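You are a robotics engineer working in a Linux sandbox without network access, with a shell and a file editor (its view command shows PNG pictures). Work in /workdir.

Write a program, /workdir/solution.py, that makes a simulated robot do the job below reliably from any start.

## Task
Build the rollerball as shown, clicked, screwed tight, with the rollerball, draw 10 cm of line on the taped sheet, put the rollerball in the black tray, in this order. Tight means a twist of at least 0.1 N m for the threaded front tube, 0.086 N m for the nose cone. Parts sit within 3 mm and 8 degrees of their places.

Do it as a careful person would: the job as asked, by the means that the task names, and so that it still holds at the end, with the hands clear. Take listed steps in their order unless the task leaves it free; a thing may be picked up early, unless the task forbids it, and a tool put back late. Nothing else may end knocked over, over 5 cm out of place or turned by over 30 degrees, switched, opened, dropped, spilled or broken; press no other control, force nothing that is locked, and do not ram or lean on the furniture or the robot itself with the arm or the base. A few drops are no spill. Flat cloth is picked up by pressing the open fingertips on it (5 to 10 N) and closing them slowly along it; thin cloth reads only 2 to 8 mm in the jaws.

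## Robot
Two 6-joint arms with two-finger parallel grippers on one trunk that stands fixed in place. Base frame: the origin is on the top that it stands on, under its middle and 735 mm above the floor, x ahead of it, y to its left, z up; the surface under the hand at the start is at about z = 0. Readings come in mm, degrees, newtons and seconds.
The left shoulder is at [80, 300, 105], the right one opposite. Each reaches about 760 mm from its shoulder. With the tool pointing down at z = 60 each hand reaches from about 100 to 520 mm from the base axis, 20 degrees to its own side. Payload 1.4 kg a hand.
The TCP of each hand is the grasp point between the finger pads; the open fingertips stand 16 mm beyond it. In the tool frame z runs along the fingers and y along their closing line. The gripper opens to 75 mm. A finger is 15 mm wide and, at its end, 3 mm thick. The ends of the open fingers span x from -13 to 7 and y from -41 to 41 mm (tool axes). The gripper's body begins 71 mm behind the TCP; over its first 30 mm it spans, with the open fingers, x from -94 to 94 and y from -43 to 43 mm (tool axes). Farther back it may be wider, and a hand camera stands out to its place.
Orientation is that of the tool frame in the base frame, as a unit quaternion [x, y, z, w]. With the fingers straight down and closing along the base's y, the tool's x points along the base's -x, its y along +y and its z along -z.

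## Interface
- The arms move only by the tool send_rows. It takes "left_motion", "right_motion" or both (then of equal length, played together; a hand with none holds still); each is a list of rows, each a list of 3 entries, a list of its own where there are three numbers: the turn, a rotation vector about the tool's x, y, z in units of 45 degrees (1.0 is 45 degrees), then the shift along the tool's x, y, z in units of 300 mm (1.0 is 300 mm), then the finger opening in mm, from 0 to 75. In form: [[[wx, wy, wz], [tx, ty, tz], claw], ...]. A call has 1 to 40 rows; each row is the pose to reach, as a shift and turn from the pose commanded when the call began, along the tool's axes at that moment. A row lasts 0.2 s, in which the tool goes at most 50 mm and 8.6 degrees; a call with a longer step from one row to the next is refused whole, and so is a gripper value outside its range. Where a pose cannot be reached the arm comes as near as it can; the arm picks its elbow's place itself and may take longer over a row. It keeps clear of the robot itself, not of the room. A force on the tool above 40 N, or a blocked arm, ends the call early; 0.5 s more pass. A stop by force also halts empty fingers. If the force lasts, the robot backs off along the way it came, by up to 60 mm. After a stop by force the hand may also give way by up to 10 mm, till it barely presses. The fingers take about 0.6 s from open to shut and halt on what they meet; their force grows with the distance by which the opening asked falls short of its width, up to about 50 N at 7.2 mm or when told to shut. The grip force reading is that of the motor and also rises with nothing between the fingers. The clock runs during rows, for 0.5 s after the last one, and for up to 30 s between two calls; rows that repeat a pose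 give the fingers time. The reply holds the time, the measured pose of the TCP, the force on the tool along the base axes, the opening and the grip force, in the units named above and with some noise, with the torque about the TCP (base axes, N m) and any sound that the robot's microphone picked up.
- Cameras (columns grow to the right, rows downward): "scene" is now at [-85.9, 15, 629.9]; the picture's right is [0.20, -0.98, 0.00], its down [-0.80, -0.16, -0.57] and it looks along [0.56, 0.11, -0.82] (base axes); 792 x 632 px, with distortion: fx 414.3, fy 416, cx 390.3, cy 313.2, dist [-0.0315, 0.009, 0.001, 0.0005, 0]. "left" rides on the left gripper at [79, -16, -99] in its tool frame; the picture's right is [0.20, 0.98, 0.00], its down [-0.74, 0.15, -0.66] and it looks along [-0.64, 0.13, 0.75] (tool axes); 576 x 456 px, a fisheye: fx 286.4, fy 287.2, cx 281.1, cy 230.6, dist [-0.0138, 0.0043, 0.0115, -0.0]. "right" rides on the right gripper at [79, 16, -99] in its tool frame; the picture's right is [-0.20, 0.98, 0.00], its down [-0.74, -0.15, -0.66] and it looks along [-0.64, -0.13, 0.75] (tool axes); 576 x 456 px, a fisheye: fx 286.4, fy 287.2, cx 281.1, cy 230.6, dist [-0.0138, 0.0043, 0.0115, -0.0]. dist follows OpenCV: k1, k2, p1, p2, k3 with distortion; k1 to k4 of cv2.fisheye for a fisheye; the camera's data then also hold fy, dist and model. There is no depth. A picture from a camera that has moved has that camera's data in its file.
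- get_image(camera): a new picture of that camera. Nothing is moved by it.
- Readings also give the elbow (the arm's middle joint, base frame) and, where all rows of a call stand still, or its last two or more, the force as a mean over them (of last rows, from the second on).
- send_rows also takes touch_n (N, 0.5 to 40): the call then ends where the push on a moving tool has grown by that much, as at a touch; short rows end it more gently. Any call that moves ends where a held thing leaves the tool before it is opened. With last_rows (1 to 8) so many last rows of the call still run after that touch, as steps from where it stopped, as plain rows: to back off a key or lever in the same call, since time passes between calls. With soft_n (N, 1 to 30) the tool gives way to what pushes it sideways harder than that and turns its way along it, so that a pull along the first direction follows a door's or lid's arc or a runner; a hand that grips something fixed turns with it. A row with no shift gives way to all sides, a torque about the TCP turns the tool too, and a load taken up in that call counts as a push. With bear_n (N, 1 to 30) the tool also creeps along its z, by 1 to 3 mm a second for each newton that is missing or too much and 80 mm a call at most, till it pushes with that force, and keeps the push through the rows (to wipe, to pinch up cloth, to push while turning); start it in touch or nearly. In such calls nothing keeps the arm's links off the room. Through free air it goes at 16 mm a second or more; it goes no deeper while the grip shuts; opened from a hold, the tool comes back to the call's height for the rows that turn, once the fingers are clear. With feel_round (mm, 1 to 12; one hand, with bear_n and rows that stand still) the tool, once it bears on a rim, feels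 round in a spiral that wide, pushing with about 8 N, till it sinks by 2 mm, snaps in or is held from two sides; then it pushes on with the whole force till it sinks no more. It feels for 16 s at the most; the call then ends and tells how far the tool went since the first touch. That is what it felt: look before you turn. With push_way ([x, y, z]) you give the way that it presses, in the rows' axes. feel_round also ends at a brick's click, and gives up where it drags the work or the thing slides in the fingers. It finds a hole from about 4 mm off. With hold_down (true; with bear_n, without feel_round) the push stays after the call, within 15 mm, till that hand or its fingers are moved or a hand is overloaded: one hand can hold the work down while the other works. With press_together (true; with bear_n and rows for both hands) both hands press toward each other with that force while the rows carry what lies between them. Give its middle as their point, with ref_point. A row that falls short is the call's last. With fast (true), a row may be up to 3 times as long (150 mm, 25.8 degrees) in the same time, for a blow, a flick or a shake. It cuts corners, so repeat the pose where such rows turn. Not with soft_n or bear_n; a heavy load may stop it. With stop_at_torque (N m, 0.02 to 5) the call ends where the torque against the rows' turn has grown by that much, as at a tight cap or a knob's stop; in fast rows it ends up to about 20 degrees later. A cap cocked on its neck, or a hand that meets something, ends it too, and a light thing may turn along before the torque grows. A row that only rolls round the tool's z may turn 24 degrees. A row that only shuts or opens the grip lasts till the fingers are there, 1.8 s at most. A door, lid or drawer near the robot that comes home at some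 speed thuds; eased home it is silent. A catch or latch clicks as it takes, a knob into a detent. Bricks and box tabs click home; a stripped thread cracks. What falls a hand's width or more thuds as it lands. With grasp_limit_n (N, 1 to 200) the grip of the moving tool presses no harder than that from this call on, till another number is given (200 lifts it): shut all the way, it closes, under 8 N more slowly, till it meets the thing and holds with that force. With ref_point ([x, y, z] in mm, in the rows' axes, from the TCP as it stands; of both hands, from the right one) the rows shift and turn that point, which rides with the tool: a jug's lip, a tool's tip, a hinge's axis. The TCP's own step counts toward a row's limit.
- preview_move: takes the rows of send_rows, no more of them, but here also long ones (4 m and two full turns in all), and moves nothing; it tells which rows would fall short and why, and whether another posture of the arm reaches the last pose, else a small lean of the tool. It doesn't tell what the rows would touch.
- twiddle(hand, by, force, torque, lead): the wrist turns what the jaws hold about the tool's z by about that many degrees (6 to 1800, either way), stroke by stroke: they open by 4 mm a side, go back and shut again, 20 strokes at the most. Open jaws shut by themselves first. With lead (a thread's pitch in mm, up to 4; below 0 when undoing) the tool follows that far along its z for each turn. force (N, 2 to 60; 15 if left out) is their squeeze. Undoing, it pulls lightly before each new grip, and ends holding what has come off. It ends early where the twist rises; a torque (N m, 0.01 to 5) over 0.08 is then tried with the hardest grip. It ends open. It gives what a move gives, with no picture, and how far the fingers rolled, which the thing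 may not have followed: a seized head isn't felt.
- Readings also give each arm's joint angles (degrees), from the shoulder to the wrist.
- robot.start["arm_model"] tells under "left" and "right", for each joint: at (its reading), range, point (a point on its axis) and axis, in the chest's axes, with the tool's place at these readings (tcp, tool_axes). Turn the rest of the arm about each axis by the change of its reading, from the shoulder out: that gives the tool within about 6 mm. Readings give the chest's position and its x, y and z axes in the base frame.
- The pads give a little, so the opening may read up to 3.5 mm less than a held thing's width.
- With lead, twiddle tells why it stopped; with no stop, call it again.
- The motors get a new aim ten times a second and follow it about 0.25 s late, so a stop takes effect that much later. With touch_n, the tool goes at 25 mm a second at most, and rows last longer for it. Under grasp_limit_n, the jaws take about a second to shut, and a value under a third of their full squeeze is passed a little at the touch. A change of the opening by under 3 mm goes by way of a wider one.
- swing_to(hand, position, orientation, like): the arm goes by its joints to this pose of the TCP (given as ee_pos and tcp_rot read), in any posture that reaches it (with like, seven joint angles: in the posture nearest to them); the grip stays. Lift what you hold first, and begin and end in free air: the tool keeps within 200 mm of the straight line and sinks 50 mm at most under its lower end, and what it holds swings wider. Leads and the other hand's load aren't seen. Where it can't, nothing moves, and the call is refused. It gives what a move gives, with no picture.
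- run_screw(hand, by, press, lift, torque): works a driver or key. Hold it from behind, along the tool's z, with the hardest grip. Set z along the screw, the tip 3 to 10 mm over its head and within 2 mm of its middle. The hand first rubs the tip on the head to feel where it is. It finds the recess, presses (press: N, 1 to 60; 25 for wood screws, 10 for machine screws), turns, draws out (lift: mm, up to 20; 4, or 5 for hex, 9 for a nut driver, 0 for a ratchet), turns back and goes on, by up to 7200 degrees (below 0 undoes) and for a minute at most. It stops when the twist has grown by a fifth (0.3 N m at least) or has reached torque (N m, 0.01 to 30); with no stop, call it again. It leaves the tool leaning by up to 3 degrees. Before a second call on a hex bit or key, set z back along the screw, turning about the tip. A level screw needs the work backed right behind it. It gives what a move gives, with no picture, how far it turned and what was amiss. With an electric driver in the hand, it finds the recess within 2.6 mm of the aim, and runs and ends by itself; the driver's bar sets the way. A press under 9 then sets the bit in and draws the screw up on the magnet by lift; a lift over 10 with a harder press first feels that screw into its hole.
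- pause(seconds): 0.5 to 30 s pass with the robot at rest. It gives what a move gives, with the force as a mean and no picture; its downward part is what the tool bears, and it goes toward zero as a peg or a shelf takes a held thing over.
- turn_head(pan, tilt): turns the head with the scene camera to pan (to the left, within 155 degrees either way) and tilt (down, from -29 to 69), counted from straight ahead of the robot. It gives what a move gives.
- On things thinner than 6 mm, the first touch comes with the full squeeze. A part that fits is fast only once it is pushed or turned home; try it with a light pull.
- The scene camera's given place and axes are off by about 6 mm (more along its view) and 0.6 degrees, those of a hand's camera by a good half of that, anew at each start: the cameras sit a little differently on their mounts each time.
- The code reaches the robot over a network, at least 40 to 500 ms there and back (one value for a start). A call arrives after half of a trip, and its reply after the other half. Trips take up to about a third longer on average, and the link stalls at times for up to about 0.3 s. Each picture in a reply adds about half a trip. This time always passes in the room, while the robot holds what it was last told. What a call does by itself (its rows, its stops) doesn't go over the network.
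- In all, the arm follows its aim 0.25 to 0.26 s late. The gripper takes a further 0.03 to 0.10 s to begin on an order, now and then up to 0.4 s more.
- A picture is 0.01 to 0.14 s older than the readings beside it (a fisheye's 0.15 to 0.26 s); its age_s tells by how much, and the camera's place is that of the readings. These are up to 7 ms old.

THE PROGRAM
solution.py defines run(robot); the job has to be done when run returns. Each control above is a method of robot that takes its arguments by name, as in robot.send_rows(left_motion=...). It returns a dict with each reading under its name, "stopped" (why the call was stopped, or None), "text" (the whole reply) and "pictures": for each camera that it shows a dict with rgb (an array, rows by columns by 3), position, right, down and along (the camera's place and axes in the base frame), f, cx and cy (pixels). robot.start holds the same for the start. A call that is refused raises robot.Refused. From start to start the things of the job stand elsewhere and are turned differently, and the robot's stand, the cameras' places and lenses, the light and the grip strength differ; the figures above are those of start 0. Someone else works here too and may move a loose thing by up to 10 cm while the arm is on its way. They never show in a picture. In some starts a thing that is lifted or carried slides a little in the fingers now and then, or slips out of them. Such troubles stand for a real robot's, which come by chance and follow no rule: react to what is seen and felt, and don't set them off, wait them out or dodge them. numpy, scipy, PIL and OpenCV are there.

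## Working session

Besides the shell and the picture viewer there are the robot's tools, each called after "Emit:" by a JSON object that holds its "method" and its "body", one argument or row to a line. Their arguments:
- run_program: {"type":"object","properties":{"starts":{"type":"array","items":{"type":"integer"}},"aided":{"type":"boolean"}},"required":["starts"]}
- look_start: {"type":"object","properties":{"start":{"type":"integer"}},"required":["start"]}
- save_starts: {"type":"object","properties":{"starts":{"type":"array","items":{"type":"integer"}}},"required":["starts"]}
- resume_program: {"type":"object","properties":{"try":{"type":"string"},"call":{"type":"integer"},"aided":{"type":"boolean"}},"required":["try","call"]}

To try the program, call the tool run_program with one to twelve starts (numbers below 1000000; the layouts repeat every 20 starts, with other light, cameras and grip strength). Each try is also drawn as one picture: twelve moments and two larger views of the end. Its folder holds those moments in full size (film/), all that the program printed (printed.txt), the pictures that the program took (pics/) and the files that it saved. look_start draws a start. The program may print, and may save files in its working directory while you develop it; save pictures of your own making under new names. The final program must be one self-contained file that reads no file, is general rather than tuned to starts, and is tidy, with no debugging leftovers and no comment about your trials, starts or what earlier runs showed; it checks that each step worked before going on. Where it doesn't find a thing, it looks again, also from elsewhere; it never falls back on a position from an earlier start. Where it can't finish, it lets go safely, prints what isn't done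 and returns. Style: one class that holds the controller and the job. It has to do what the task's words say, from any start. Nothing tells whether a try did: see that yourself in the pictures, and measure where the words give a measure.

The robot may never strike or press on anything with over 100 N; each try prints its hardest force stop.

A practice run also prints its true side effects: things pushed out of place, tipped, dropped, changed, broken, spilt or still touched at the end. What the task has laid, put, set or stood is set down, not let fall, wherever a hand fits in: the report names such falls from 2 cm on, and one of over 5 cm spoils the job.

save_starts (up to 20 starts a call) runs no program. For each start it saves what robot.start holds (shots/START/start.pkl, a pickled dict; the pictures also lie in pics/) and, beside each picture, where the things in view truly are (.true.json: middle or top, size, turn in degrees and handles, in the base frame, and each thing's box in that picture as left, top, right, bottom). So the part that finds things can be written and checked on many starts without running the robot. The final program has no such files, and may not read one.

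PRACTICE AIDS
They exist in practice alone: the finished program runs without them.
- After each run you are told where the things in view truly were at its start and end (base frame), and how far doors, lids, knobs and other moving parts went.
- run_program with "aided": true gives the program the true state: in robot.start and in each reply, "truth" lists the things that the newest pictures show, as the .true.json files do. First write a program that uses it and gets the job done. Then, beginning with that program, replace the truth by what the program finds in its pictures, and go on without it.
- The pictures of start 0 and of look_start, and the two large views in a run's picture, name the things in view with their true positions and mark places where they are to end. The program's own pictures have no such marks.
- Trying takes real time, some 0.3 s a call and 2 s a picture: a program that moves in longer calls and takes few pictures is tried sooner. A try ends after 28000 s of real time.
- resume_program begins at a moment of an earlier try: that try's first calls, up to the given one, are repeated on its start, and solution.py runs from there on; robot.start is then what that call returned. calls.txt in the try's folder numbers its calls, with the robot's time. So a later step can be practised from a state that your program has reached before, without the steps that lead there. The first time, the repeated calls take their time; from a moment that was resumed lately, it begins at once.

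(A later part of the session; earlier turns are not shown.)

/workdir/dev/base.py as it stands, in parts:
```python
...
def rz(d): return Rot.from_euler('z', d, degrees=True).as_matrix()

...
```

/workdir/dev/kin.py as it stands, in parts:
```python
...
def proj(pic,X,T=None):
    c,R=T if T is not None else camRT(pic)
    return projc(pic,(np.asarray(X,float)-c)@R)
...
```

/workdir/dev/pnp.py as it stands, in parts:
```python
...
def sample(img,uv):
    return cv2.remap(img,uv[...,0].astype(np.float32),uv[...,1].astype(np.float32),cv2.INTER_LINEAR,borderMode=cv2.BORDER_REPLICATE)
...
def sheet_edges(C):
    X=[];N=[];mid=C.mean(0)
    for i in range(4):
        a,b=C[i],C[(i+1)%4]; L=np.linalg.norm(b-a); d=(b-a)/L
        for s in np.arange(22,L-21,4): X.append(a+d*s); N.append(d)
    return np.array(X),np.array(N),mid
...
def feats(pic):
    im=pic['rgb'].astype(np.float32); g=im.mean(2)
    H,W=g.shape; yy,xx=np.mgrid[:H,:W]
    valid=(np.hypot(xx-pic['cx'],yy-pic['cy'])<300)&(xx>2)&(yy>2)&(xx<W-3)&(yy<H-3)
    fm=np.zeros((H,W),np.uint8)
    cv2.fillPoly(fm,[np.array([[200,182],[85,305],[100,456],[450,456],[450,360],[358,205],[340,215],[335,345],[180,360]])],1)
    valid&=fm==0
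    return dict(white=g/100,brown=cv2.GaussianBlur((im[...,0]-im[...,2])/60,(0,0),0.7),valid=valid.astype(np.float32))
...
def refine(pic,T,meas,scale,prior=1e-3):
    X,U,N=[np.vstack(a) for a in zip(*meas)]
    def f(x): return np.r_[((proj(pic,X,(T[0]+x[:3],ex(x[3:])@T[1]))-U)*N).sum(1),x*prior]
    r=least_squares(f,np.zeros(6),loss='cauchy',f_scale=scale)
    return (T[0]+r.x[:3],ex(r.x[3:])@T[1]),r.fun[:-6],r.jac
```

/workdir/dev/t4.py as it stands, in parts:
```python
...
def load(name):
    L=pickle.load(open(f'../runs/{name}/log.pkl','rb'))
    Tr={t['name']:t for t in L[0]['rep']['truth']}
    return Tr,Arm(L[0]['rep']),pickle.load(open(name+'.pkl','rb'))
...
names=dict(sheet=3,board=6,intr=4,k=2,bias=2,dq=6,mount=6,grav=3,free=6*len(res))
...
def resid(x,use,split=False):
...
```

```bash
cd /workdir/dev; python3 - <<'EOF'
src=open('t4.py').read().split("for use in (")[0]
src+='''
from scipy.sparse import lil_matrix
def pose(r,o,i):
    f=o['free'][6*i:6*i+6]; c,Rc=r['T']
    return c+f[:3],ex(f[3:])@Rc
for use in (['free'],['sheet','free'],['sheet','board','free'],['sheet','board','bias','free'],['sheet','board','intr','bias','free'],['sheet','board','intr','k','bias','free']):
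    n=sum(names[k] for k in use); ng=n-names['free']
    out,o=resid(np.zeros(n),use,True); m=sum(map(len,out))
    sp=lil_matrix((m+n,n),dtype=int); k=0
    sp[:m,:ng]=1
    for i,a in enumerate(out): sp[k:k+len(a),ng+6*i:ng+6*i+6]=1; k+=len(a)
    for i in range(n): sp[m+i,i]=1
    from scipy.optimize._numdiff import approx_derivative
    x=np.zeros(n)
    for it in range(8):
        f=resid(x,use); Jm=approx_derivative(lambda y:resid(y,use),x,method='2-point',abs_step=1e-4,sparsity=sp).toarray()
        w=1/(1+(f/0.3)**2); w[m:]=1
        x-=np.linalg.solve(Jm.T@(Jm*w[:,None]),Jm.T@(f*w))
    out,o=resid(x,use,True)
    print(use,'med %.3f'%np.median(np.abs(np.concatenate(out))))
    print('   ',{k:o[k].round(2).tolist() for k in use if k!='free'})
    if use==['sheet','board','bias','free']: keep=o
for i,r in enumerate(res):
    T=pose(r,keep,i);T0=r['T0'];p,R,Jk,_,_=r['fk']
    dR=T[1]@T0[1].T; dp=T[0]+dR@(p-T0[0])-p
    dq=np.degrees(np.linalg.solve(Jk,np.r_[dp,np.radians(rv(dR))]))
    print(i,len(r['m'][0][0]),len(r['m'][1][0]),'q',r['q'].round(),'dp',dp.round(1),'dR',rv(dR),'dq',dq)
'''
open('t5.py','w').write(src)
EOF
time python3 t5.py 003_start0; python3 t5.py 003_start5
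```

```text
['free'] med 0.130
    {}
['sheet', 'free'] med 0.106
    {'sheet': [-1.59, -1.12, 1.94]}
['sheet', 'board', 'free'] med 0.073
    {'sheet': [0.57, 1.2, -2.41], 'board': [-0.55, -0.59, -2.25, -0.26, 0.69, -0.32]}
['sheet', 'board', 'bias', 'free'] med 0.068
    {'sheet': [-1.16, 0.15, -0.15], 'board': [1.0, 1.41, -1.55, 0.39, -0.71, -0.35], 'bias': [0.22, -1.15]}
['sheet', 'board', 'intr', 'bias', 'free'] med 0.063
    {'sheet': [-1.6, -0.2, 0.54], 'board': [0.74, 1.6, -1.35, 1.04, -1.84, -0.45], 'intr': [0.19, 0.0, 1.63, 1.64], 'bias': [0.12, -1.33]}
['sheet', 'board', 'intr', 'k', 'bias', 'free'] med 0.063
    {'sheet': [-1.58, -0.18, 0.39], 'board': [0.71, 1.48, -1.5, 1.02, -1.94, -0.47], 'intr': [0.4, 0.3, 1.67, 1.34], 'k': [-0.11, -0.03], 'bias': [0.09, -1.28]}
0 0 73 q [-14. -15. 108.  62.  91. -12.] dp [-13.5  -8.5   1.8] dR [-3.12  1.21  1.34] dq [-0.61 -1.28 -0.09  3.36 -2.2   1.78]
1 51 95 q [-10. -12. 104.  70.  92. -32.] dp [-12.6   1.8   7.8] dR [-1.79  1.23  2.1 ] dq [-1.96 -0.61 -1.73  3.87 -1.44  0.6 ]
2 13 71 q [-10.  -8. 102.  65.  91. -14.] dp [-9.9 -5.2 -3.2] dR [-2.43  1.12  2.01] dq [-0.52 -0.86  1.06  1.35 -1.53  2.19]
3 51 97 q [ -6.  -6.  98.  76.  91. -15.] dp [-8.3 -1.5  1.3] dR [-2.2   1.57  2.09] dq [-1.28  0.04 -0.51  2.28 -1.82  1.2 ]
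4 0 97 q [-16. -13. 106.  62.  87.  31.] dp [-2.9 -9.8 -4.2] dR [-3.23  1.61  1.37] dq [ 0.4   0.65  0.21  1.45 -1.71  2.7 ]
5 110 123 q [29.  4. 95. 81. 90. 29.] dp [-5.6  3.4 -0.2] dR [-0.32  2.41  2.42] dq [-1.21  0.12  0.33  1.51 -1.44  1.21]
6 109 123 q [29.  4. 95. 81. 90. 29.] dp [-6.2  2.6  0. ] dR [-0.31  2.3   2.22] dq [-0.94  0.05  0.35  1.47 -1.38  1.27]
7 110 124 q [29.  4. 95. 81. 90. 29.] dp [-5.6  3.5  0. ] dR [-0.31  2.32  2.41] dq [-1.18  0.06  0.33  1.49 -1.39  1.23]
8 108 123 q [29.  4. 95. 81. 90. 29.] dp [-6.3  2.9  0. ] dR [-0.27  2.38  2.26] dq [-0.99  0.07  0.34  1.54 -1.4   1.26]
9 109 123 q [29.  4. 94. 81. 90. 29.] dp [-6.3  2.7 -0.1] dR [-0.27  2.4   2.21] dq [-0.97  0.1   0.33  1.53 -1.38  1.24]
10 110 123 q [29.  4. 94. 82. 90. 29.] dp [-6.   3.2  0.1] dR [-0.34  2.32  2.4 ] dq [-1.12  0.    0.38  1.48 -1.42  1.27]
11 110 123 q [29.  4. 95. 81. 90. 30.] dp [-6.5  2.7 -0.3] dR [-0.27  2.37  2.22] dq [-0.93  0.03  0.43  1.49 -1.39  1.29]
12 109 124 q [29.  4. 95. 81. 90. 28.] dp [-5.6  3.8 -0.1] dR [-0.35  2.38  2.45] dq [-1.27  0.05  0.39  1.48 -1.45  1.19]
13 109 123 q [28.  4. 94. 82. 89. 28.] dp [-5.7  3.3  0.2] dR [-0.33  2.39  2.43] dq [-1.18  0.09  0.3   1.55 -1.43  1.23]
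14 109 124 q [29.  4. 95. 81. 90. 29.] dp [-6.3  2.5 -0.2] dR [-0.29  2.3   2.18] dq [-0.89  0.03  0.39  1.45 -1.36  1.3 ]
15 110 124 q [29.  4. 95. 81. 90. 29.] dp [-5.7  3.7  0.2] dR [-0.31  2.34  2.45] dq [-1.22  0.04  0.31  1.55 -1.39  1.23]
16 108 123 q [29.  4. 94. 82. 90. 29.] dp [-6.2  2.5  0. ] dR [-0.25  2.32  2.17] dq [-0.9   0.09  0.31  1.51 -1.36  1.27]
17 76 74 q [24.  1. 99. 77. 90. 49.] dp [-6.3  0.1 -0.1] dR [-0.64  2.52  2.07] dq [-0.6   0.32  0.06  1.66 -1.53  1.55]
18 106 75 q [ 22. -12. 108.  74.  81.  40.] dp [-6.4  0.8 -0.9] dR [-0.81  2.89  1.82] dq [-0.95  0.27  0.32  1.59 -1.63  1.2 ]
19 87 123 q [ 28.  -8. 109.  66.  90.  38.] dp [-7.   3.2 -2.9] dR [-0.64  2.7   1.9 ] dq [-1.11 -0.    0.7   1.38 -1.61  1.18]
20 110 121 q [ 22. -10. 107.  73.  83.  24.] dp [-7.   2.2 -1.4] dR [-0.8   2.68  1.89] dq [-1.19  0.03  0.56  1.48 -1.59  0.99]
21 90 122 q [21.  4. 93. 81. 84. 30.] dp [-6.1  1.4  0.8] dR [-0.76  2.48  2.17] dq [-0.96  0.12  0.15  1.65 -1.53  1.29]
22 104 114 q [ 30. -17. 109.  71.  86.   0.] dp [-8.   7.2 -3.9] dR [-0.44  2.76  2.21] dq [-1.95 -0.52  1.1   1.54 -1.59  0.75]
23 102 41 q [ 36. -17. 110.  70.  86. -18.] dp [-5.7 10.4 -5.2] dR [-0.09  2.7   1.95] dq [-2.62 -0.52  1.28  1.38 -1.79 -0.15]
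24 89 121 q [33.  3. 92. 83. 97.  6.] dp [-7.2  5.6 -1.9] dR [-0.34  2.29  2.16] dq [-1.32 -0.33  0.9   1.27 -1.49  0.91]
25 80 89 q [ 28. -12. 112.  66.  94.  45.] dp [-7.8  1.3 -3.5] dR [-0.69  2.66  1.67] dq [-0.66  0.09  0.66  1.36 -1.58  1.41]
26 99 43 q [ 37.  -6. 106.  65.  97. -20.] dp [-6.4  9.8 -5.2] dR [-0.28  2.52  1.68] dq [-1.97 -0.5   1.21  1.16 -1.75  0.17]
27 110 7 q [50. 29. 62. 88. 91. -0.] dp [-3.  12.8 -2.5] dR [0.88 2.09 2.25] dq [-1.53 -1.13  2.64  0.52 -1.02  0.73]
28 96 0 q [50. 24. 90. 64. 93. -0.] dp [-2.6 13.7 -2.2] dR [1.17 2.39 2.29] dq [-1.74 -0.22  1.13  1.54 -1.07  0.59]
29 97 0 q [47. 31. 81. 67. 84.  6.] dp [-3.  11.8 -0.3] dR [1.42 2.35 2.1 ] dq [-1.35 -0.04  0.65  1.95 -0.75  0.76]
30 88 0 q [49. 27. 74. 71. 96. 12.] dp [-4.2 12.6 -4. ] dR [1.1  2.52 2.16] dq [-1.34 -0.36  1.52  1.43 -1.05  0.97]
31 102 0 q [ 50.  25.  85.  65.  98. -11.] dp [-2.7 15.1 -3.6] dR [0.92 2.44 2.2 ] dq [-1.83 -0.47  1.51  1.3  -1.23  0.5 ]
32 88 32 q [48. 30. 82. 68. 94. 47.] dp [-4.   8.6 -1.6] dR [0.72 2.58 2.11] dq [-1.16  0.07  0.65  1.62 -1.41  0.95]
33 101 0 q [50. 22. 87. 63. 91. 14.] dp [-3.7 12.5 -3.4] dR [1.63 2.63 2.07] dq [-1.31  0.14  0.69  2.12 -0.83  0.89]
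34 93 0 q [41. 30. 77. 69. 84.  2.] dp [-3.5 12.1 -0.9] dR [0.96 2.65 2.28] dq [-1.55 -0.07  0.67  1.94 -0.97  0.81]
['free'] med 0.140
    {}
['sheet', 'free'] med 0.127
    {'sheet': [0.05, -0.26, -2.56]}
['sheet', 'board', 'free'] med 0.075
    {'sheet': [1.47, 2.22, -3.5], 'board': [-0.07, -3.26, -2.85, 0.96, 1.77, -0.2]}
['sheet', 'board', 'bias', 'free'] med 0.075
    {'sheet': [2.1, 2.77, -3.96], 'board': [-0.32, -3.44, -2.74, 0.8, 1.86, -0.21], 'bias': [-0.17, 0.05]}
['sheet', 'board', 'intr', 'bias', 'free'] med 0.077
    {'sheet': [0.7, 1.62, -2.82], 'board': [0.24, -2.6, -3.25, 1.6, 1.19, -0.22], 'intr': [0.02, -0.17, 2.91, 0.24], 'bias': [0.09, -0.15]}
['sheet', 'board', 'intr', 'k', 'bias', 'free'] med 0.076
    {'sheet': [0.41, 1.44, -2.78], 'board': [-0.4, -2.88, -3.16, 1.21, 0.03, -0.14], 'intr': [0.5, 0.58, 3.52, 0.6], 'k': [0.16, -0.42], 'bias': [0.02, -0.28]}
0 18 73 q [-13. -22. 114.  64.  91. -12.] dp [ 0.3 -2.5 -4.6] dR [-0.5   2.68 -1.25] dq [ 0.66  2.21 -0.88  1.38 -0.13 -0.59]
1 67 87 q [ -8. -19. 109.  72.  92. -30.] dp [ 0.5 -2.2 -3.6] dR [-0.56  2.72 -1.03] dq [ 0.41  2.29 -1.06  1.52 -0.35 -0.54]
2 33 67 q [ -8. -16. 108.  67.  92. -13.] dp [-0.5 -1.1 -3.7] dR [-0.24  2.48 -1.15] dq [ 0.23  1.94 -0.97  1.5  -0.25 -0.89]
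3 70 113 q [ -4. -14. 105.  77.  91. -15.] dp [ 1.5  0.1 -2.2] dR [-0.35  2.77 -1.14] dq [-0.12  2.69 -1.61  1.69 -0.43 -1.19]
4 0 86 q [-15. -20. 112.  65.  87.  30.] dp [  4.2  -9.1 -11.2] dR [ 3.06  3.54 -0.91] dq [ 5.8   2.38 -0.03  0.09  5.55  2.88]
5 110 110 q [29.  5. 94. 82. 90. 28.] dp [5.7 8.  0.2] dR [ 1.59  2.28 -1.1 ] dq [-1.59  2.84 -2.69  2.62  0.31 -2.69]
6 110 115 q [29.  4. 95. 81. 90. 29.] dp [4.6 7.1 0.5] dR [ 1.62  2.16 -1.32] dq [-1.29  2.67 -2.62  2.62  0.36 -2.61]
7 110 113 q [29.  4. 95. 81. 90. 29.] dp [5.3 7.8 0.1] dR [ 1.56  2.17 -1.19] dq [-1.52  2.71 -2.57  2.52  0.32 -2.71]
8 110 112 q [29.  4. 95. 81. 90. 29.] dp [4.8 7.4 0.3] dR [ 1.63  2.24 -1.2 ] dq [-1.39  2.72 -2.59  2.62  0.34 -2.59]
9 110 114 q [29.  4. 94. 82. 90. 29.] dp [5.  7.6 0.2] dR [ 1.62  2.23 -1.23] dq [-1.42  2.74 -2.6   2.59  0.36 -2.64]
10 110 113 q [29.  4. 95. 81. 90. 29.] dp [4.8 7.4 0.2] dR [ 1.63  2.24 -1.26] dq [-1.37  2.75 -2.61  2.61  0.35 -2.63]
11 110 114 q [29.  4. 94. 82. 91. 29.] dp [4.7 7.3 0.1] dR [ 1.68  2.24 -1.31] dq [-1.32  2.73 -2.55  2.56  0.39 -2.62]
12 110 114 q [29.  4. 95. 81. 90. 28.] dp [5.5 7.9 0.3] dR [ 1.56  2.17 -1.07] dq [-1.57  2.73 -2.62  2.54  0.29 -2.65]
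13 110 113 q [29.  4. 94. 82. 90. 29.] dp [5.4 7.7 0.3] dR [ 1.55  2.24 -1.18] dq [-1.53  2.79 -2.67  2.6   0.31 -2.7 ]
14 110 114 q [29.  4. 95. 81. 90. 29.] dp [4.8 7.1 0.3] dR [ 1.65  2.14 -1.35] dq [-1.29  2.7  -2.6   2.55  0.39 -2.64]
15 110 115 q [29.  4. 95. 81. 90. 29.] dp [5.4 8.3 0.1] dR [ 1.59  2.15 -1.07] dq [-1.61  2.64 -2.48  2.49  0.35 -2.68]
16 110 114 q [29.  4. 94. 81. 90. 28.] dp [4.8 7.  0.2] dR [ 1.62  2.24 -1.4 ] dq [-1.27  2.78 -2.65  2.61  0.34 -2.67]
17 75 104 q [24.  1. 99. 77. 90. 49.] dp [ 4.9  8.1 -0.7] dR [ 1.53  2.99 -1.54] dq [-1.71  3.51 -3.22  3.08 -0.01 -3.25]
18 101 77 q [ 21. -12. 108.  74.  80.  39.] dp [ 0.   7.5 -3.1] dR [ 1.56  1.85 -0.9 ] dq [-1.19  1.68 -0.86  1.85  0.39 -2.22]
19 86 82 q [ 28.  -9. 109.  66.  90.  38.] dp [ 0.2  9.  -2.9] dR [ 1.96  1.72 -0.85] dq [-1.25  1.43 -0.85  1.86  0.42 -2.25]
20 110 84 q [ 22.  -9. 107.  73.  83.  24.] dp [ 1.3  7.5 -2.1] dR [ 1.49  2.05 -0.8 ] dq [-1.29  2.03 -1.3   1.98  0.28 -2.17]
21 89 115 q [21.  3. 93. 80. 84. 30.] dp [ 6.5  7.2 -0.7] dR [ 1.22  2.78 -1.44] dq [-1.57  3.77 -3.55  3.12 -0.04 -3.03]
22 103 40 q [ 36. -16. 110.  70.  86. -18.] dp [ 3.2  7.6 -3.3] dR [ 2.13  1.9  -1.16] dq [-1.7   2.13 -1.07  1.95 -0.25 -2.91]
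23 86 86 q [33.  3. 92. 83. 96.  6.] dp [ 5.   5.5 -0.1] dR [ 1.68  2.46 -1.46] dq [-1.25  2.79 -2.52  2.4  -0.04 -2.73]
24 79 81 q [ 29. -12. 112.  66.  94.  45.] dp [-2.5  8.5 -3.5] dR [ 2.16  1.36 -1.03] dq [-0.67  0.7  -0.09  1.48  0.8  -1.95]
25 96 23 q [ 37.  -6. 106.  65.  97. -20.] dp [ 3.5  7.2 -3.3] dR [ 2.1   2.12 -1.14] dq [-1.47  2.08 -1.25  1.8  -0.27 -2.65]
26 110 0 q [50. 29. 62. 86. 91. -1.] dp [ 9.5  6.7 -1. ] dR [ 2.61  1.43 -1.14] dq [-1.32  3.57 -4.78  4.09  0.5  -2.47]
27 93 0 q [50. 23. 91. 66. 93. -0.] dp [ 9.3  9.1 -1.4] dR [ 2.7   1.74 -1.08] dq [-1.7   2.76 -3.03  3.33  0.35 -2.79]
28 90 0 q [47. 32. 81. 67. 84.  7.] dp [ 8.9  8.2 -1.8] dR [ 2.39  1.47 -1.36] dq [-1.33  3.04 -3.91  3.91  0.55 -2.71]
29 81 0 q [49. 27. 75. 71. 96. 12.] dp [ 8.1  9.6 -2.7] dR [ 2.96  1.82 -1.14] dq [-1.47  3.01 -3.65  3.8   0.23 -2.68]
30 103 0 q [ 50.  25.  84.  65.  99. -12.] dp [ 7.5  8.6 -2.2] dR [ 2.77  1.91 -1.19] dq [-1.44  2.62 -2.97  3.3   0.08 -2.67]
31 80 21 q [48. 30. 83. 68. 94. 48.] dp [ 8.2  9.7 -2.4] dR [ 3.08  1.71 -1.26] dq [-1.38  3.16 -3.94  4.05  0.8  -2.65]
32 98 0 q [50. 22. 87. 63. 91. 14.] dp [ 8.7 10.8 -3.2] dR [ 3.09  1.59 -1.06] dq [-1.65  2.76 -3.04  3.61  0.37 -2.79]
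33 86 0 q [41. 30. 77. 69. 84.  2.] dp [ 8.4  8.9 -1.7] dR [ 2.33  1.85 -1.08] dq [-1.42  3.31 -4.39  4.29  0.34 -2.55]
34 89 6 q [51. 30. 78. 72. 97. 28.] dp [ 8.5  8.6 -1.7] dR [ 3.12  1.6  -1.34] dq [-1.28  3.13 -3.92  3.89  0.66 -2.66]
real	0m3.541s
user	0m6.760s
sys	0m0.112s
```

```bash
cd /workdir/dev; cat > t6.py <<'EOF'
from pnp import *
L=pickle.load(open(f'../runs/003_start5/log.pkl','rb'))
I=[e['rep']['pictures']['left']['rgb'][::-1,::-1,::-1] for e in L if e['what']=='img']
L=pickle.load(open(f'../runs/002_start0/log.pkl','rb'))
K=[e['rep']['pictures']['left']['rgb'][::-1,::-1,::-1] for e in L if e['what']=='img' and e['cam']=='left']
def z(im,x,y,w=160,h=130): 
    a=cv2.resize(im[y:y+h,x:x+w],None,fx=6,fy=6,interpolation=cv2.INTER_CUBIC)
    return (255*(a/255.)**0.7).astype(np.uint8)
cv2.imwrite('../v/a.png',np.vstack([np.hstack([z(K[-1],180,170),z(K[-1],250,260)]),np.hstack([z(K[-3],220,225),z(K[-4],220,300)])]))
EOF
python3 t6.py
```

```text
(no output)
```

View /workdir/v/a.png

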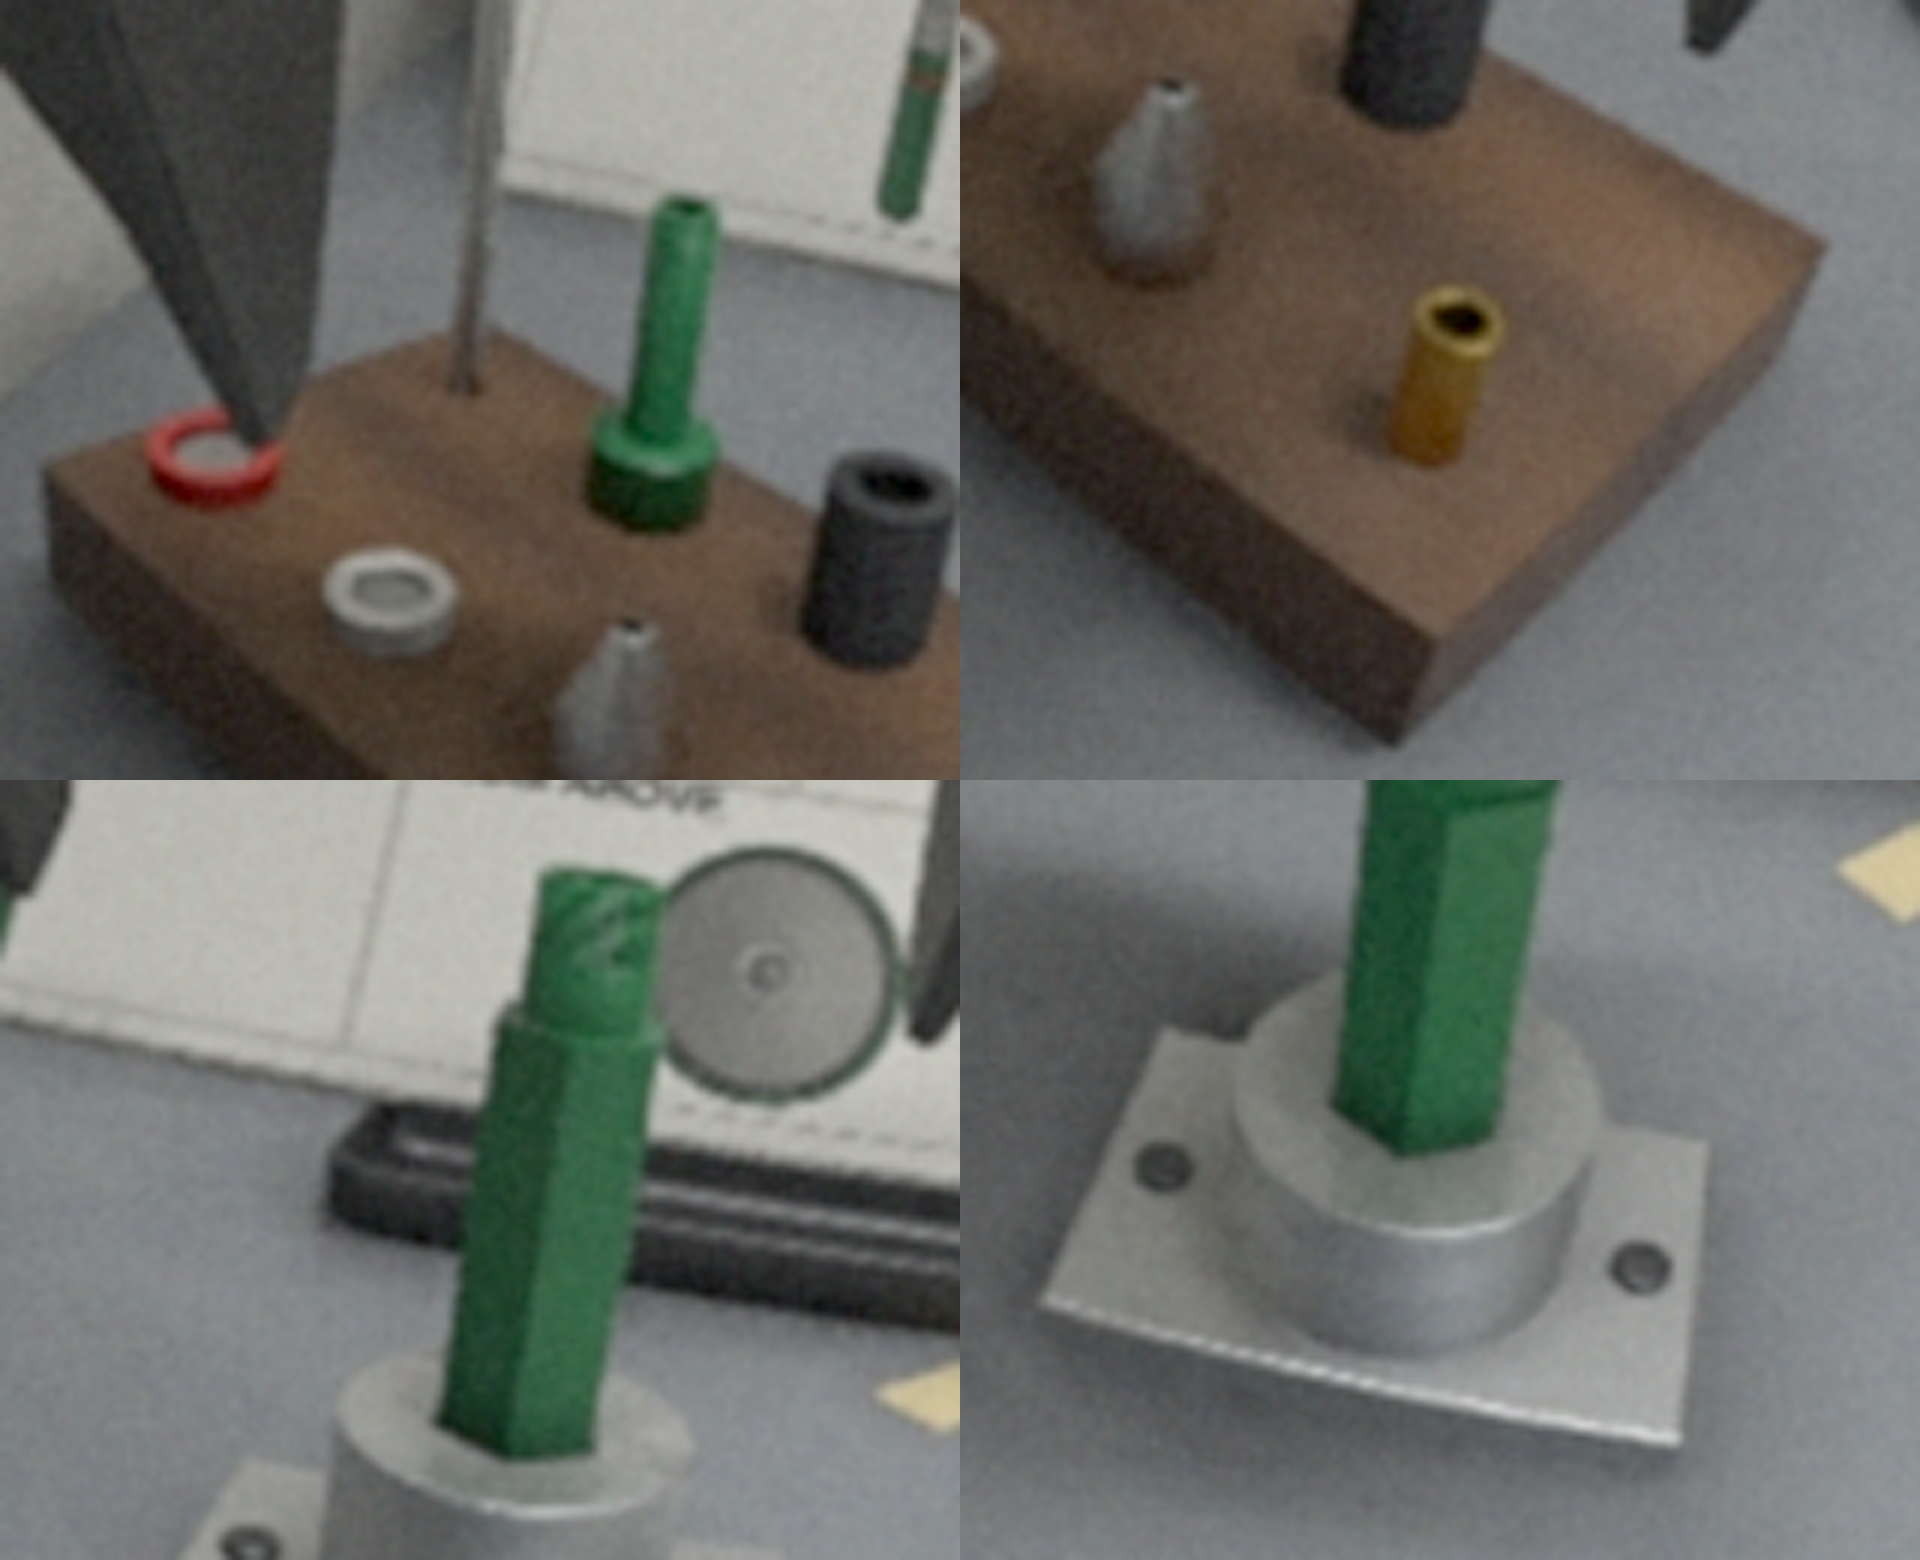

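```bash
cd /workdir/dev; cat > pnp2.py <<'EOF'
from pnp import *
from scipy.sparse import lil_matrix
def box_all(ctr,yaw,size,z0,z1,cam,step=4):
    R=rz(yaw); X=[];N=[];K=[]
    cs=np.array([[1,1],[-1,1],[-1,-1],[1,-1]])*np.array(size)/2
    cs=np.c_[cs,np.zeros(4)]@R.T+[*ctr[:2],0]
    for i in range(4):
        a,b=cs[i],cs[(i+1)%4]; L=np.linalg.norm(b-a); d=(b-a)/L; out=np.cross(d,[0,0,1])
        vis=(cam-a)@out
        zs=[z1] if vis<0 else ([z0,z1] if vis>50 else [])
        for z in zs:
            for s in np.arange(4,L-3,step): X.append(a+d*s+[0,0,z]); N.append(d)
    return np.array(X),np.array(N),np.array([*ctr[:2],(z0+z1)/2])
def edge_col(im,valid,uv,n,rng):
    s=np.arange(-rng-1.5,rng+1.51,0.5)
    t=np.stack([-n[:,1],n[:,0]],1)
    P=uv[:,None]+n[:,None]*s[None,:,None]
    v=sum(sample(im,P+t[:,None]*k) for k in (-2,-1,0,1,2))/5
    ok=(sample(valid,P)>0.99).all(1)
    g=np.linalg.norm(v[:,:-4]-v[:,4:],axis=2); ss=s[2:-2]
    k=np.clip(np.argmax(g*np.exp(-0.7*(ss/rng)**2),1),2,len(ss)-3); i=np.arange(len(uv))
    a,b,c=g[i,k-2],g[i,k],g[i,k+2]
    d=ss[k]+np.clip(0.5*(a-c)/np.minimum(a-2*b+c,-1e-6),-1,1)
    return d,np.where(ok&(b>=a)&(b>=c),b,0)
def measure2(pic,F,T,models,rng,gamma=1):
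    out=[]; im=255*(pic['rgb'].astype(np.float32)/255)**gamma
    for (X,D,mid),thr in models:
        uv=proj(pic,X,T); t=proj(pic,X+D*0.5,T)-uv; t/=np.linalg.norm(t,axis=1)[:,None]
        n=np.stack([t[:,1],-t[:,0]],1); n*=np.sign(((uv-proj(pic,X+0.02*(mid-X),T))*n).sum(1))[:,None]
        d,s=edge_col(im,F['valid'],uv,n,rng)
        ok=s>thr
        out.append((X[ok],(uv+n*d[:,None])[ok],n[ok]))
    return out
EOF
cat > t7.py <<'EOF'
from pnp2 import *
import sys
L=pickle.load(open(f'../runs/{sys.argv[1]}/log.pkl','rb'))
Tr={t['name']:t for t in L[0]['rep']['truth']}
res=pickle.load(open(sys.argv[1]+'.pkl','rb'))
pics=[e['rep']['pictures']['left'] for e in L if e['what']=='img']
ims=[]
for r,pic in zip(res,pics):
    F=feats(pic); T=r['T']; b=Tr['pen parts board']
    for rng,sc,pr in ((5,1,.02),(3,.4,.01),(2.5,.3,.01)):
        models=[(sheet_edges(np.array(Tr['taped sheet']['corners'])),20),(box_all(b['centre'],b['yaw'],(170,95),0,26,T[0]),10)]
        m=measure2(pic,F,T,models,rng)
        T,rr,Jm=refine(pic,T,m,sc,pr)
    r['T']=T; r['m']=m
    im=pic['rgb'][...,::-1].copy()
    for X,U,N in m:
        for u,e in zip(U,((proj(pic,X,T)-U)*N).sum(1)): cv2.circle(im,np.int32(u.round()),1,(0,255,0) if abs(e)<0.4 else (0,0,255),-1)
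    ims.append(im[::-1,::-1])
pickle.dump(res,open(sys.argv[1]+'.pkl','wb'))
sel=[ims[i] for i in (0,2,4,5,17,19,21,23,27,28,31,33)]
cv2.imwrite('../v/a.png',np.vstack([np.hstack(sel[i*3:i*3+3]) for i in range(4)]))
EOF
python3 t7.py 003_start0; python3 t7.py 003_start5; python3 t5.py 003_start0;python3 t5.py 003_start5
```

```text
['free'] med 0.117
    {}
['sheet', 'free'] med 0.094
    {'sheet': [-1.13, -0.56, 1.28]}
['sheet', 'board', 'free'] med 0.057
    {'sheet': [0.27, 1.21, -1.96], 'board': [0.77, 0.27, -3.39, 0.41, 0.96, -0.41]}
['sheet', 'board', 'bias', 'free'] med 0.056
    {'sheet': [-0.03, 1.11, -1.43], 'board': [1.45, 0.99, -3.31, 0.61, 0.61, -0.43], 'bias': [-0.01, -0.38]}
['sheet', 'board', 'intr', 'bias', 'free'] med 0.055
    {'sheet': [0.06, 1.06, -1.04], 'board': [1.52, 1.05, -3.23, 0.85, 0.77, -0.4], 'intr': [-0.15, -0.32, -0.16, 0.49], 'bias': [0.02, -0.33]}
['sheet', 'board', 'intr', 'k', 'bias', 'free'] med 0.055
    {'sheet': [-0.28, 0.77, -0.76], 'board': [1.56, 1.14, -3.26, 1.04, 0.5, -0.42], 'intr': [0.03, -0.11, -0.2, 0.42], 'k': [-0.32, 0.24], 'bias': [0.07, -0.37]}
0 0 53 q [-14. -15. 108.  62.  91. -12.] dp [-16.8  -9.9   4.3] dR [-2.49  1.04  1.71] dq [-0.01 -2.24  0.13  3.79 -1.28  2.44]
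1 50 103 q [-10. -12. 104.  70.  92. -32.] dp [-13.9   3.5   9.6] dR [-1.57  1.22  2.11] dq [-2.24 -0.78 -1.98  4.24 -1.32  0.28]
2 13 61 q [-10.  -8. 102.  65.  91. -14.] dp [-7.1 -1.2 -5.7] dR [-3.06  1.5   1.51] dq [-1.71  0.19  0.63  1.19 -2.65  0.81]
3 47 60 q [ -6.  -6.  98.  76.  91. -15.] dp [-9.3 -1.6  1.4] dR [-2.01  1.46  2.2 ] dq [-1.17 -0.3  -0.22  2.19 -1.59  1.38]
4 0 99 q [-16. -13. 106.  62.  87.  31.] dp [ -3.6 -10.6  -5.2] dR [-2.54  1.31  1.31] dq [ 0.94 -0.    0.99  0.84 -0.98  2.91]
5 109 145 q [29.  4. 95. 81. 90. 29.] dp [-5.5  3.7 -0.1] dR [-0.23  2.56  2.38] dq [-1.26  0.27  0.18  1.68 -1.43  1.12]
6 108 144 q [29.  4. 95. 81. 90. 29.] dp [-6.   2.9  0.1] dR [-0.24  2.47  2.17] dq [-1.03  0.2   0.2   1.65 -1.4   1.14]
7 109 147 q [29.  4. 95. 81. 90. 29.] dp [-5.6  3.8  0. ] dR [-0.23  2.42  2.36] dq [-1.22  0.14  0.26  1.61 -1.37  1.14]
8 108 144 q [29.  4. 95. 81. 90. 29.] dp [-6.2  3.2  0.1] dR [-0.18  2.52  2.2 ] dq [-1.04  0.21  0.2   1.71 -1.39  1.16]
9 108 146 q [29.  4. 94. 81. 90. 29.] dp [-6.2  3.1 -0.1] dR [-0.2   2.53  2.16] dq [-1.03  0.22  0.22  1.68 -1.38  1.13]
10 109 145 q [29.  4. 94. 82. 90. 29.] dp [-5.9  3.6  0.2] dR [-0.27  2.46  2.34] dq [-1.19  0.12  0.27  1.63 -1.42  1.15]
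11 109 143 q [29.  4. 95. 81. 90. 30.] dp [-6.4  3.  -0.2] dR [-0.18  2.53  2.17] dq [-0.99  0.21  0.25  1.68 -1.39  1.19]
12 108 144 q [29.  4. 95. 81. 90. 28.] dp [-5.6  4.  -0.1] dR [-0.26  2.49  2.4 ] dq [-1.3   0.15  0.29  1.61 -1.42  1.11]
13 108 144 q [28.  4. 94. 82. 89. 28.] dp [-5.7  3.6  0.2] dR [-0.23  2.5   2.38] dq [-1.21  0.2   0.2   1.68 -1.4   1.16]
14 108 143 q [29.  4. 95. 81. 90. 29.] dp [-6.2  2.8 -0.1] dR [-0.2   2.46  2.13] dq [-0.95  0.2   0.22  1.64 -1.37  1.18]
15 109 146 q [29.  4. 95. 81. 90. 29.] dp [-5.6  4.   0.2] dR [-0.23  2.49  2.41] dq [-1.29  0.18  0.18  1.71 -1.4   1.12]
16 107 144 q [29.  4. 94. 82. 90. 29.] dp [-6.   2.9  0.1] dR [-0.18  2.49  2.12] dq [-0.98  0.25  0.16  1.68 -1.37  1.13]
17 75 86 q [24.  1. 99. 77. 90. 49.] dp [-6.   0.2 -0.1] dR [-0.54  2.7   2.01] dq [-0.65  0.57 -0.19  1.86 -1.52  1.44]
18 105 94 q [ 22. -12. 108.  74.  81.  40.] dp [-6.5  1.1 -0.8] dR [-0.71  2.98  1.8 ] dq [-0.94  0.34  0.22  1.76 -1.57  1.17]
19 86 141 q [ 28.  -8. 109.  66.  90.  38.] dp [-7.   3.6 -3. ] dR [-0.57  2.86  1.86] dq [-1.2   0.12  0.6   1.53 -1.65  1.06]
20 110 143 q [ 22. -10. 107.  73.  83.  24.] dp [-7.1  2.8 -1.4] dR [-0.72  2.81  1.85] dq [-1.28  0.12  0.48  1.64 -1.59  0.86]
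21 89 148 q [21.  4. 93. 81. 84. 30.] dp [-5.8  1.6  0.8] dR [-0.66  2.63  2.14] dq [-1.    0.33 -0.07  1.83 -1.5   1.22]
22 104 94 q [ 30. -17. 109.  71.  86.   0.] dp [-7.4  7.8 -4.8] dR [-0.44  2.78  1.91] dq [-2.2  -0.46  1.28  1.37 -1.76  0.23]
23 99 64 q [ 36. -17. 110.  70.  86. -18.] dp [-6.2 11.  -5.4] dR [-0.    2.73  1.97] dq [-2.64 -0.62  1.4   1.44 -1.74 -0.16]
24 89 147 q [33.  3. 92. 83. 97.  6.] dp [-7.3  6.1 -1.9] dR [-0.27  2.35  2.12] dq [-1.38 -0.33  0.94  1.31 -1.46  0.81]
25 80 96 q [ 28. -12. 112.  66.  94.  45.] dp [-7.7  1.6 -3.5] dR [-0.61  2.85  1.63] dq [-0.77  0.26  0.5   1.54 -1.63  1.27]
26 93 52 q [ 37.  -6. 106.  65.  97. -20.] dp [-6.8 10.3 -5.6] dR [-0.22  2.47  1.67] dq [-1.96 -0.67  1.49  1.05 -1.67  0.14]
27 110 2 q [50. 29. 62. 88. 91. -0.] dp [-3.  12.6 -2.6] dR [1.09 2.2  2.29] dq [-1.49 -0.83  2.22  0.86 -0.97  0.81]
28 95 0 q [50. 24. 90. 64. 93. -0.] dp [-2.9 14.1 -2.8] dR [1.16 2.44 2.27] dq [-1.76 -0.29  1.37  1.4  -1.12  0.55]
29 96 0 q [47. 31. 81. 67. 84.  6.] dp [-3.2 12.1 -0.8] dR [1.42 2.42 2.09] dq [-1.37 -0.06  0.82  1.86 -0.8   0.72]
30 87 0 q [49. 27. 74. 71. 96. 12.] dp [-4.3 12.9 -4.4] dR [1.06 2.63 2.13] dq [-1.41 -0.39  1.66  1.35 -1.16  0.89]
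31 102 0 q [ 50.  25.  85.  65.  98. -11.] dp [-2.8 15.6 -4.1] dR [0.91 2.49 2.18] dq [-1.87 -0.54  1.74  1.16 -1.29  0.44]
32 86 68 q [48. 30. 82. 68. 94. 47.] dp [-4.3  8.3 -2.1] dR [0.92 2.65 2.28] dq [-1.08  0.29  0.45  1.81 -1.34  1.21]
33 100 0 q [50. 22. 87. 63. 91. 14.] dp [-4.1 12.8 -3.8] dR [1.59 2.7  2.05] dq [-1.34  0.07  0.9   2.   -0.92  0.85]
34 91 0 q [41. 30. 77. 69. 84.  2.] dp [-3.5 12.5 -1.5] dR [0.9  2.72 2.26] dq [-1.63 -0.12  0.88  1.8  -1.06  0.71]
['free'] med 0.115
    {}
['sheet', 'free'] med 0.081
    {'sheet': [-0.84, 0.3, 1.55]}
['sheet', 'board', 'free'] med 0.056
    {'sheet': [0.85, 1.75, -2.64], 'board': [0.66, -5.64, -2.99, 2.41, 1.48, -0.12]}
['sheet', 'board', 'bias', 'free'] med 0.055
    {'sheet': [-0.17, 0.87, -1.74], 'board': [1.52, -5.07, -2.91, 2.75, 1.26, -0.12], 'bias': [0.24, -0.32]}
['sheet', 'board', 'intr', 'bias', 'free'] med 0.055
    {'sheet': [-0.49, 0.55, -1.15], 'board': [1.42, -5.0, -2.83, 2.96, 1.25, -0.06], 'intr': [-0.18, -0.33, 1.53, 0.34], 'bias': [0.39, -0.29]}
['sheet', 'board', 'intr', 'k', 'bias', 'free'] med 0.054
    {'sheet': [-0.91, 0.23, -0.98], 'board': [1.0, -5.21, -2.85, 2.84, 0.64, -0.02], 'intr': [0.13, 0.14, 1.7, 0.52], 'k': [-0.14, -0.05], 'bias': [0.42, -0.24]}
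0 18 77 q [-13. -22. 114.  64.  91. -12.] dp [ 0.6 -2.6 -3.5] dR [-0.7   2.85 -1.22] dq [ 0.58  2.52 -1.38  1.78 -0.3  -0.57]
1 66 78 q [ -8. -19. 109.  72.  92. -30.] dp [ 0.9 -2.1 -2.4] dR [-0.71  2.79 -1.06] dq [ 0.3   2.51 -1.51  1.84 -0.53 -0.64]
2 31 72 q [ -8. -16. 108.  67.  92. -13.] dp [ 0.1 -1.2 -2.7] dR [-0.44  2.7  -1.15] dq [ 0.15  2.33 -1.53  1.91 -0.43 -0.9 ]
3 70 81 q [ -4. -14. 105.  77.  91. -15.] dp [ 1.1 -0.4 -0.9] dR [-0.43  2.69 -1.13] dq [-0.03  2.59 -1.83  1.93 -0.49 -1.08]
4 0 63 q [-15. -20. 112.  65.  87.  30.] dp [-0.8 -2.  -4.5] dR [-0.29  2.69 -1.17] dq [ 0.66  2.13 -1.02  1.6   0.19 -0.65]
5 110 101 q [29.  5. 94. 82. 90. 28.] dp [6.2 7.  0.3] dR [ 1.55  2.21 -1.07] dq [-1.48  2.97 -2.88  2.6   0.31 -2.55]
6 110 100 q [29.  4. 95. 81. 90. 29.] dp [5.3 6.2 0.7] dR [ 1.58  2.15 -1.33] dq [-1.21  2.89 -2.89  2.65  0.34 -2.53]
7 110 99 q [29.  4. 95. 81. 90. 29.] dp [5.9 6.9 0.3] dR [ 1.53  2.12 -1.18] dq [-1.42  2.87 -2.78  2.51  0.32 -2.6 ]
8 110 96 q [29.  4. 95. 81. 90. 29.] dp [5.5 6.5 0.5] dR [ 1.58  2.22 -1.2 ] dq [-1.33  2.91 -2.84  2.62  0.31 -2.53]
9 110 99 q [29.  4. 94. 82. 90. 29.] dp [5.5 6.7 0.4] dR [ 1.58  2.17 -1.2 ] dq [-1.32  2.87 -2.78  2.57  0.36 -2.51]
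10 110 98 q [29.  4. 95. 81. 90. 29.] dp [5.5 6.4 0.4] dR [ 1.6   2.19 -1.24] dq [-1.27  2.92 -2.85  2.62  0.34 -2.51]
11 110 100 q [29.  4. 94. 82. 91. 29.] dp [5.4 6.4 0.2] dR [ 1.63  2.23 -1.32] dq [-1.25  2.94 -2.82  2.59  0.35 -2.57]
12 110 100 q [29.  4. 95. 81. 90. 28.] dp [6.3 7.  0.4] dR [ 1.51  2.15 -1.08] dq [-1.51  2.94 -2.88  2.56  0.26 -2.59]
13 110 101 q [29.  4. 94. 82. 90. 29.] dp [5.9 6.7 0.5] dR [ 1.53  2.17 -1.15] dq [-1.4   2.93 -2.86  2.59  0.32 -2.55]
14 110 101 q [29.  4. 95. 81. 90. 29.] dp [5.4 6.2 0.4] dR [ 1.6   2.09 -1.34] dq [-1.2   2.85 -2.8   2.54  0.37 -2.54]
15 110 99 q [29.  4. 95. 81. 90. 29.] dp [6.  7.4 0.3] dR [ 1.54  2.12 -1.05] dq [-1.54  2.82 -2.72  2.51  0.32 -2.59]
16 110 101 q [29.  4. 94. 81. 90. 28.] dp [5.3 5.9 0.4] dR [ 1.6   2.2  -1.37] dq [-1.15  2.96 -2.89  2.62  0.35 -2.52]
17 73 85 q [24.  1. 99. 77. 90. 49.] dp [ 3.1  7.  -0.5] dR [ 1.58  2.4  -1.38] dq [-1.21  2.76 -2.56  2.65  0.32 -2.61]
18 89 98 q [ 21. -12. 108.  74.  80.  39.] dp [ 2.2  6.8 -2.8] dR [ 1.51  2.   -1.16] dq [-1.29  2.36 -1.44  1.94  0.22 -2.57]
19 86 104 q [ 28.  -9. 109.  66.  90.  38.] dp [ 3.1  8.2 -2.6] dR [ 1.89  2.08 -1.  ] dq [-1.54  2.35 -1.69  2.06  0.09 -2.64]
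20 110 101 q [ 22.  -9. 107.  73.  83.  24.] dp [ 3.6  6.5 -1.5] dR [ 1.45  2.24 -1.07] dq [-1.34  2.77 -2.02  2.17  0.12 -2.48]
21 89 105 q [21.  3. 93. 80. 84. 30.] dp [ 4.3  6.1 -0.3] dR [ 1.24  2.25 -1.22] dq [-1.13  2.94 -2.86  2.7   0.2  -2.37]
22 103 40 q [ 36. -16. 110.  70.  86. -18.] dp [ 3.9  6.4 -2.8] dR [ 2.03  1.9  -1.12] dq [-1.63  2.36 -1.35  1.93 -0.3  -2.79]
23 84 53 q [33.  3. 92. 83. 96.  6.] dp [4.9 4.5 0.6] dR [ 1.68  2.25 -1.36] dq [-0.99  2.77 -2.68  2.45  0.09 -2.37]
24 78 103 q [ 29. -12. 112.  66.  94.  45.] dp [ 0.9  7.8 -3.2] dR [ 2.05  1.86 -1.17] dq [-1.18  1.81 -1.03  1.67  0.32 -2.5 ]
25 95 11 q [ 37.  -6. 106.  65.  97. -20.] dp [ 4.2  5.9 -2.4] dR [ 2.11  2.22 -1.1 ] dq [-1.36  2.48 -1.84  2.1  -0.28 -2.49]
26 110 0 q [50. 29. 62. 86. 91. -1.] dp [ 9.6  6.1 -0.9] dR [ 2.65  1.3  -1.11] dq [-1.22  3.66 -4.95  4.12  0.63 -2.35]
27 95 0 q [50. 23. 91. 66. 93. -0.] dp [ 9.8  8.2 -0.7] dR [ 2.74  1.67 -1.07] dq [-1.65  2.96 -3.48  3.57  0.42 -2.73]
28 90 0 q [47. 32. 81. 67. 84.  7.] dp [ 9.3  7.6 -1.1] dR [ 2.47  1.36 -1.33] dq [-1.26  3.15 -4.24  4.11  0.68 -2.6 ]
29 80 0 q [49. 27. 75. 71. 96. 12.] dp [ 8.5  9.2 -2.4] dR [ 2.97  1.7  -1.11] dq [-1.43  3.06 -3.8   3.83  0.33 -2.62]
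30 101 0 q [ 50.  25.  84.  65.  99. -12.] dp [ 7.7  7.7 -1.5] dR [ 2.83  1.84 -1.16] dq [-1.33  2.8  -3.37  3.54  0.18 -2.54]
31 77 35 q [48. 30. 83. 68. 94. 48.] dp [ 8.7 10.3 -1.6] dR [ 2.88  1.55 -1.25] dq [-1.49  2.84 -3.66  3.82  0.78 -2.76]
32 94 0 q [50. 22. 87. 63. 91. 14.] dp [ 9.2 10.2 -2.6] dR [ 3.17  1.44 -1.02] dq [-1.58  2.88 -3.35  3.76  0.55 -2.71]
33 85 0 q [41. 30. 77. 69. 84.  2.] dp [ 8.3  8.  -0.9] dR [ 2.47  1.75 -1.04] dq [-1.25  3.44 -4.77  4.53  0.53 -2.34]
34 83 14 q [51. 30. 78. 72. 97. 28.] dp [ 9.5  8.5 -1.3] dR [ 3.18  1.57 -1.3 ] dq [-1.36  3.32 -4.29  4.1   0.72 -2.7 ]
```

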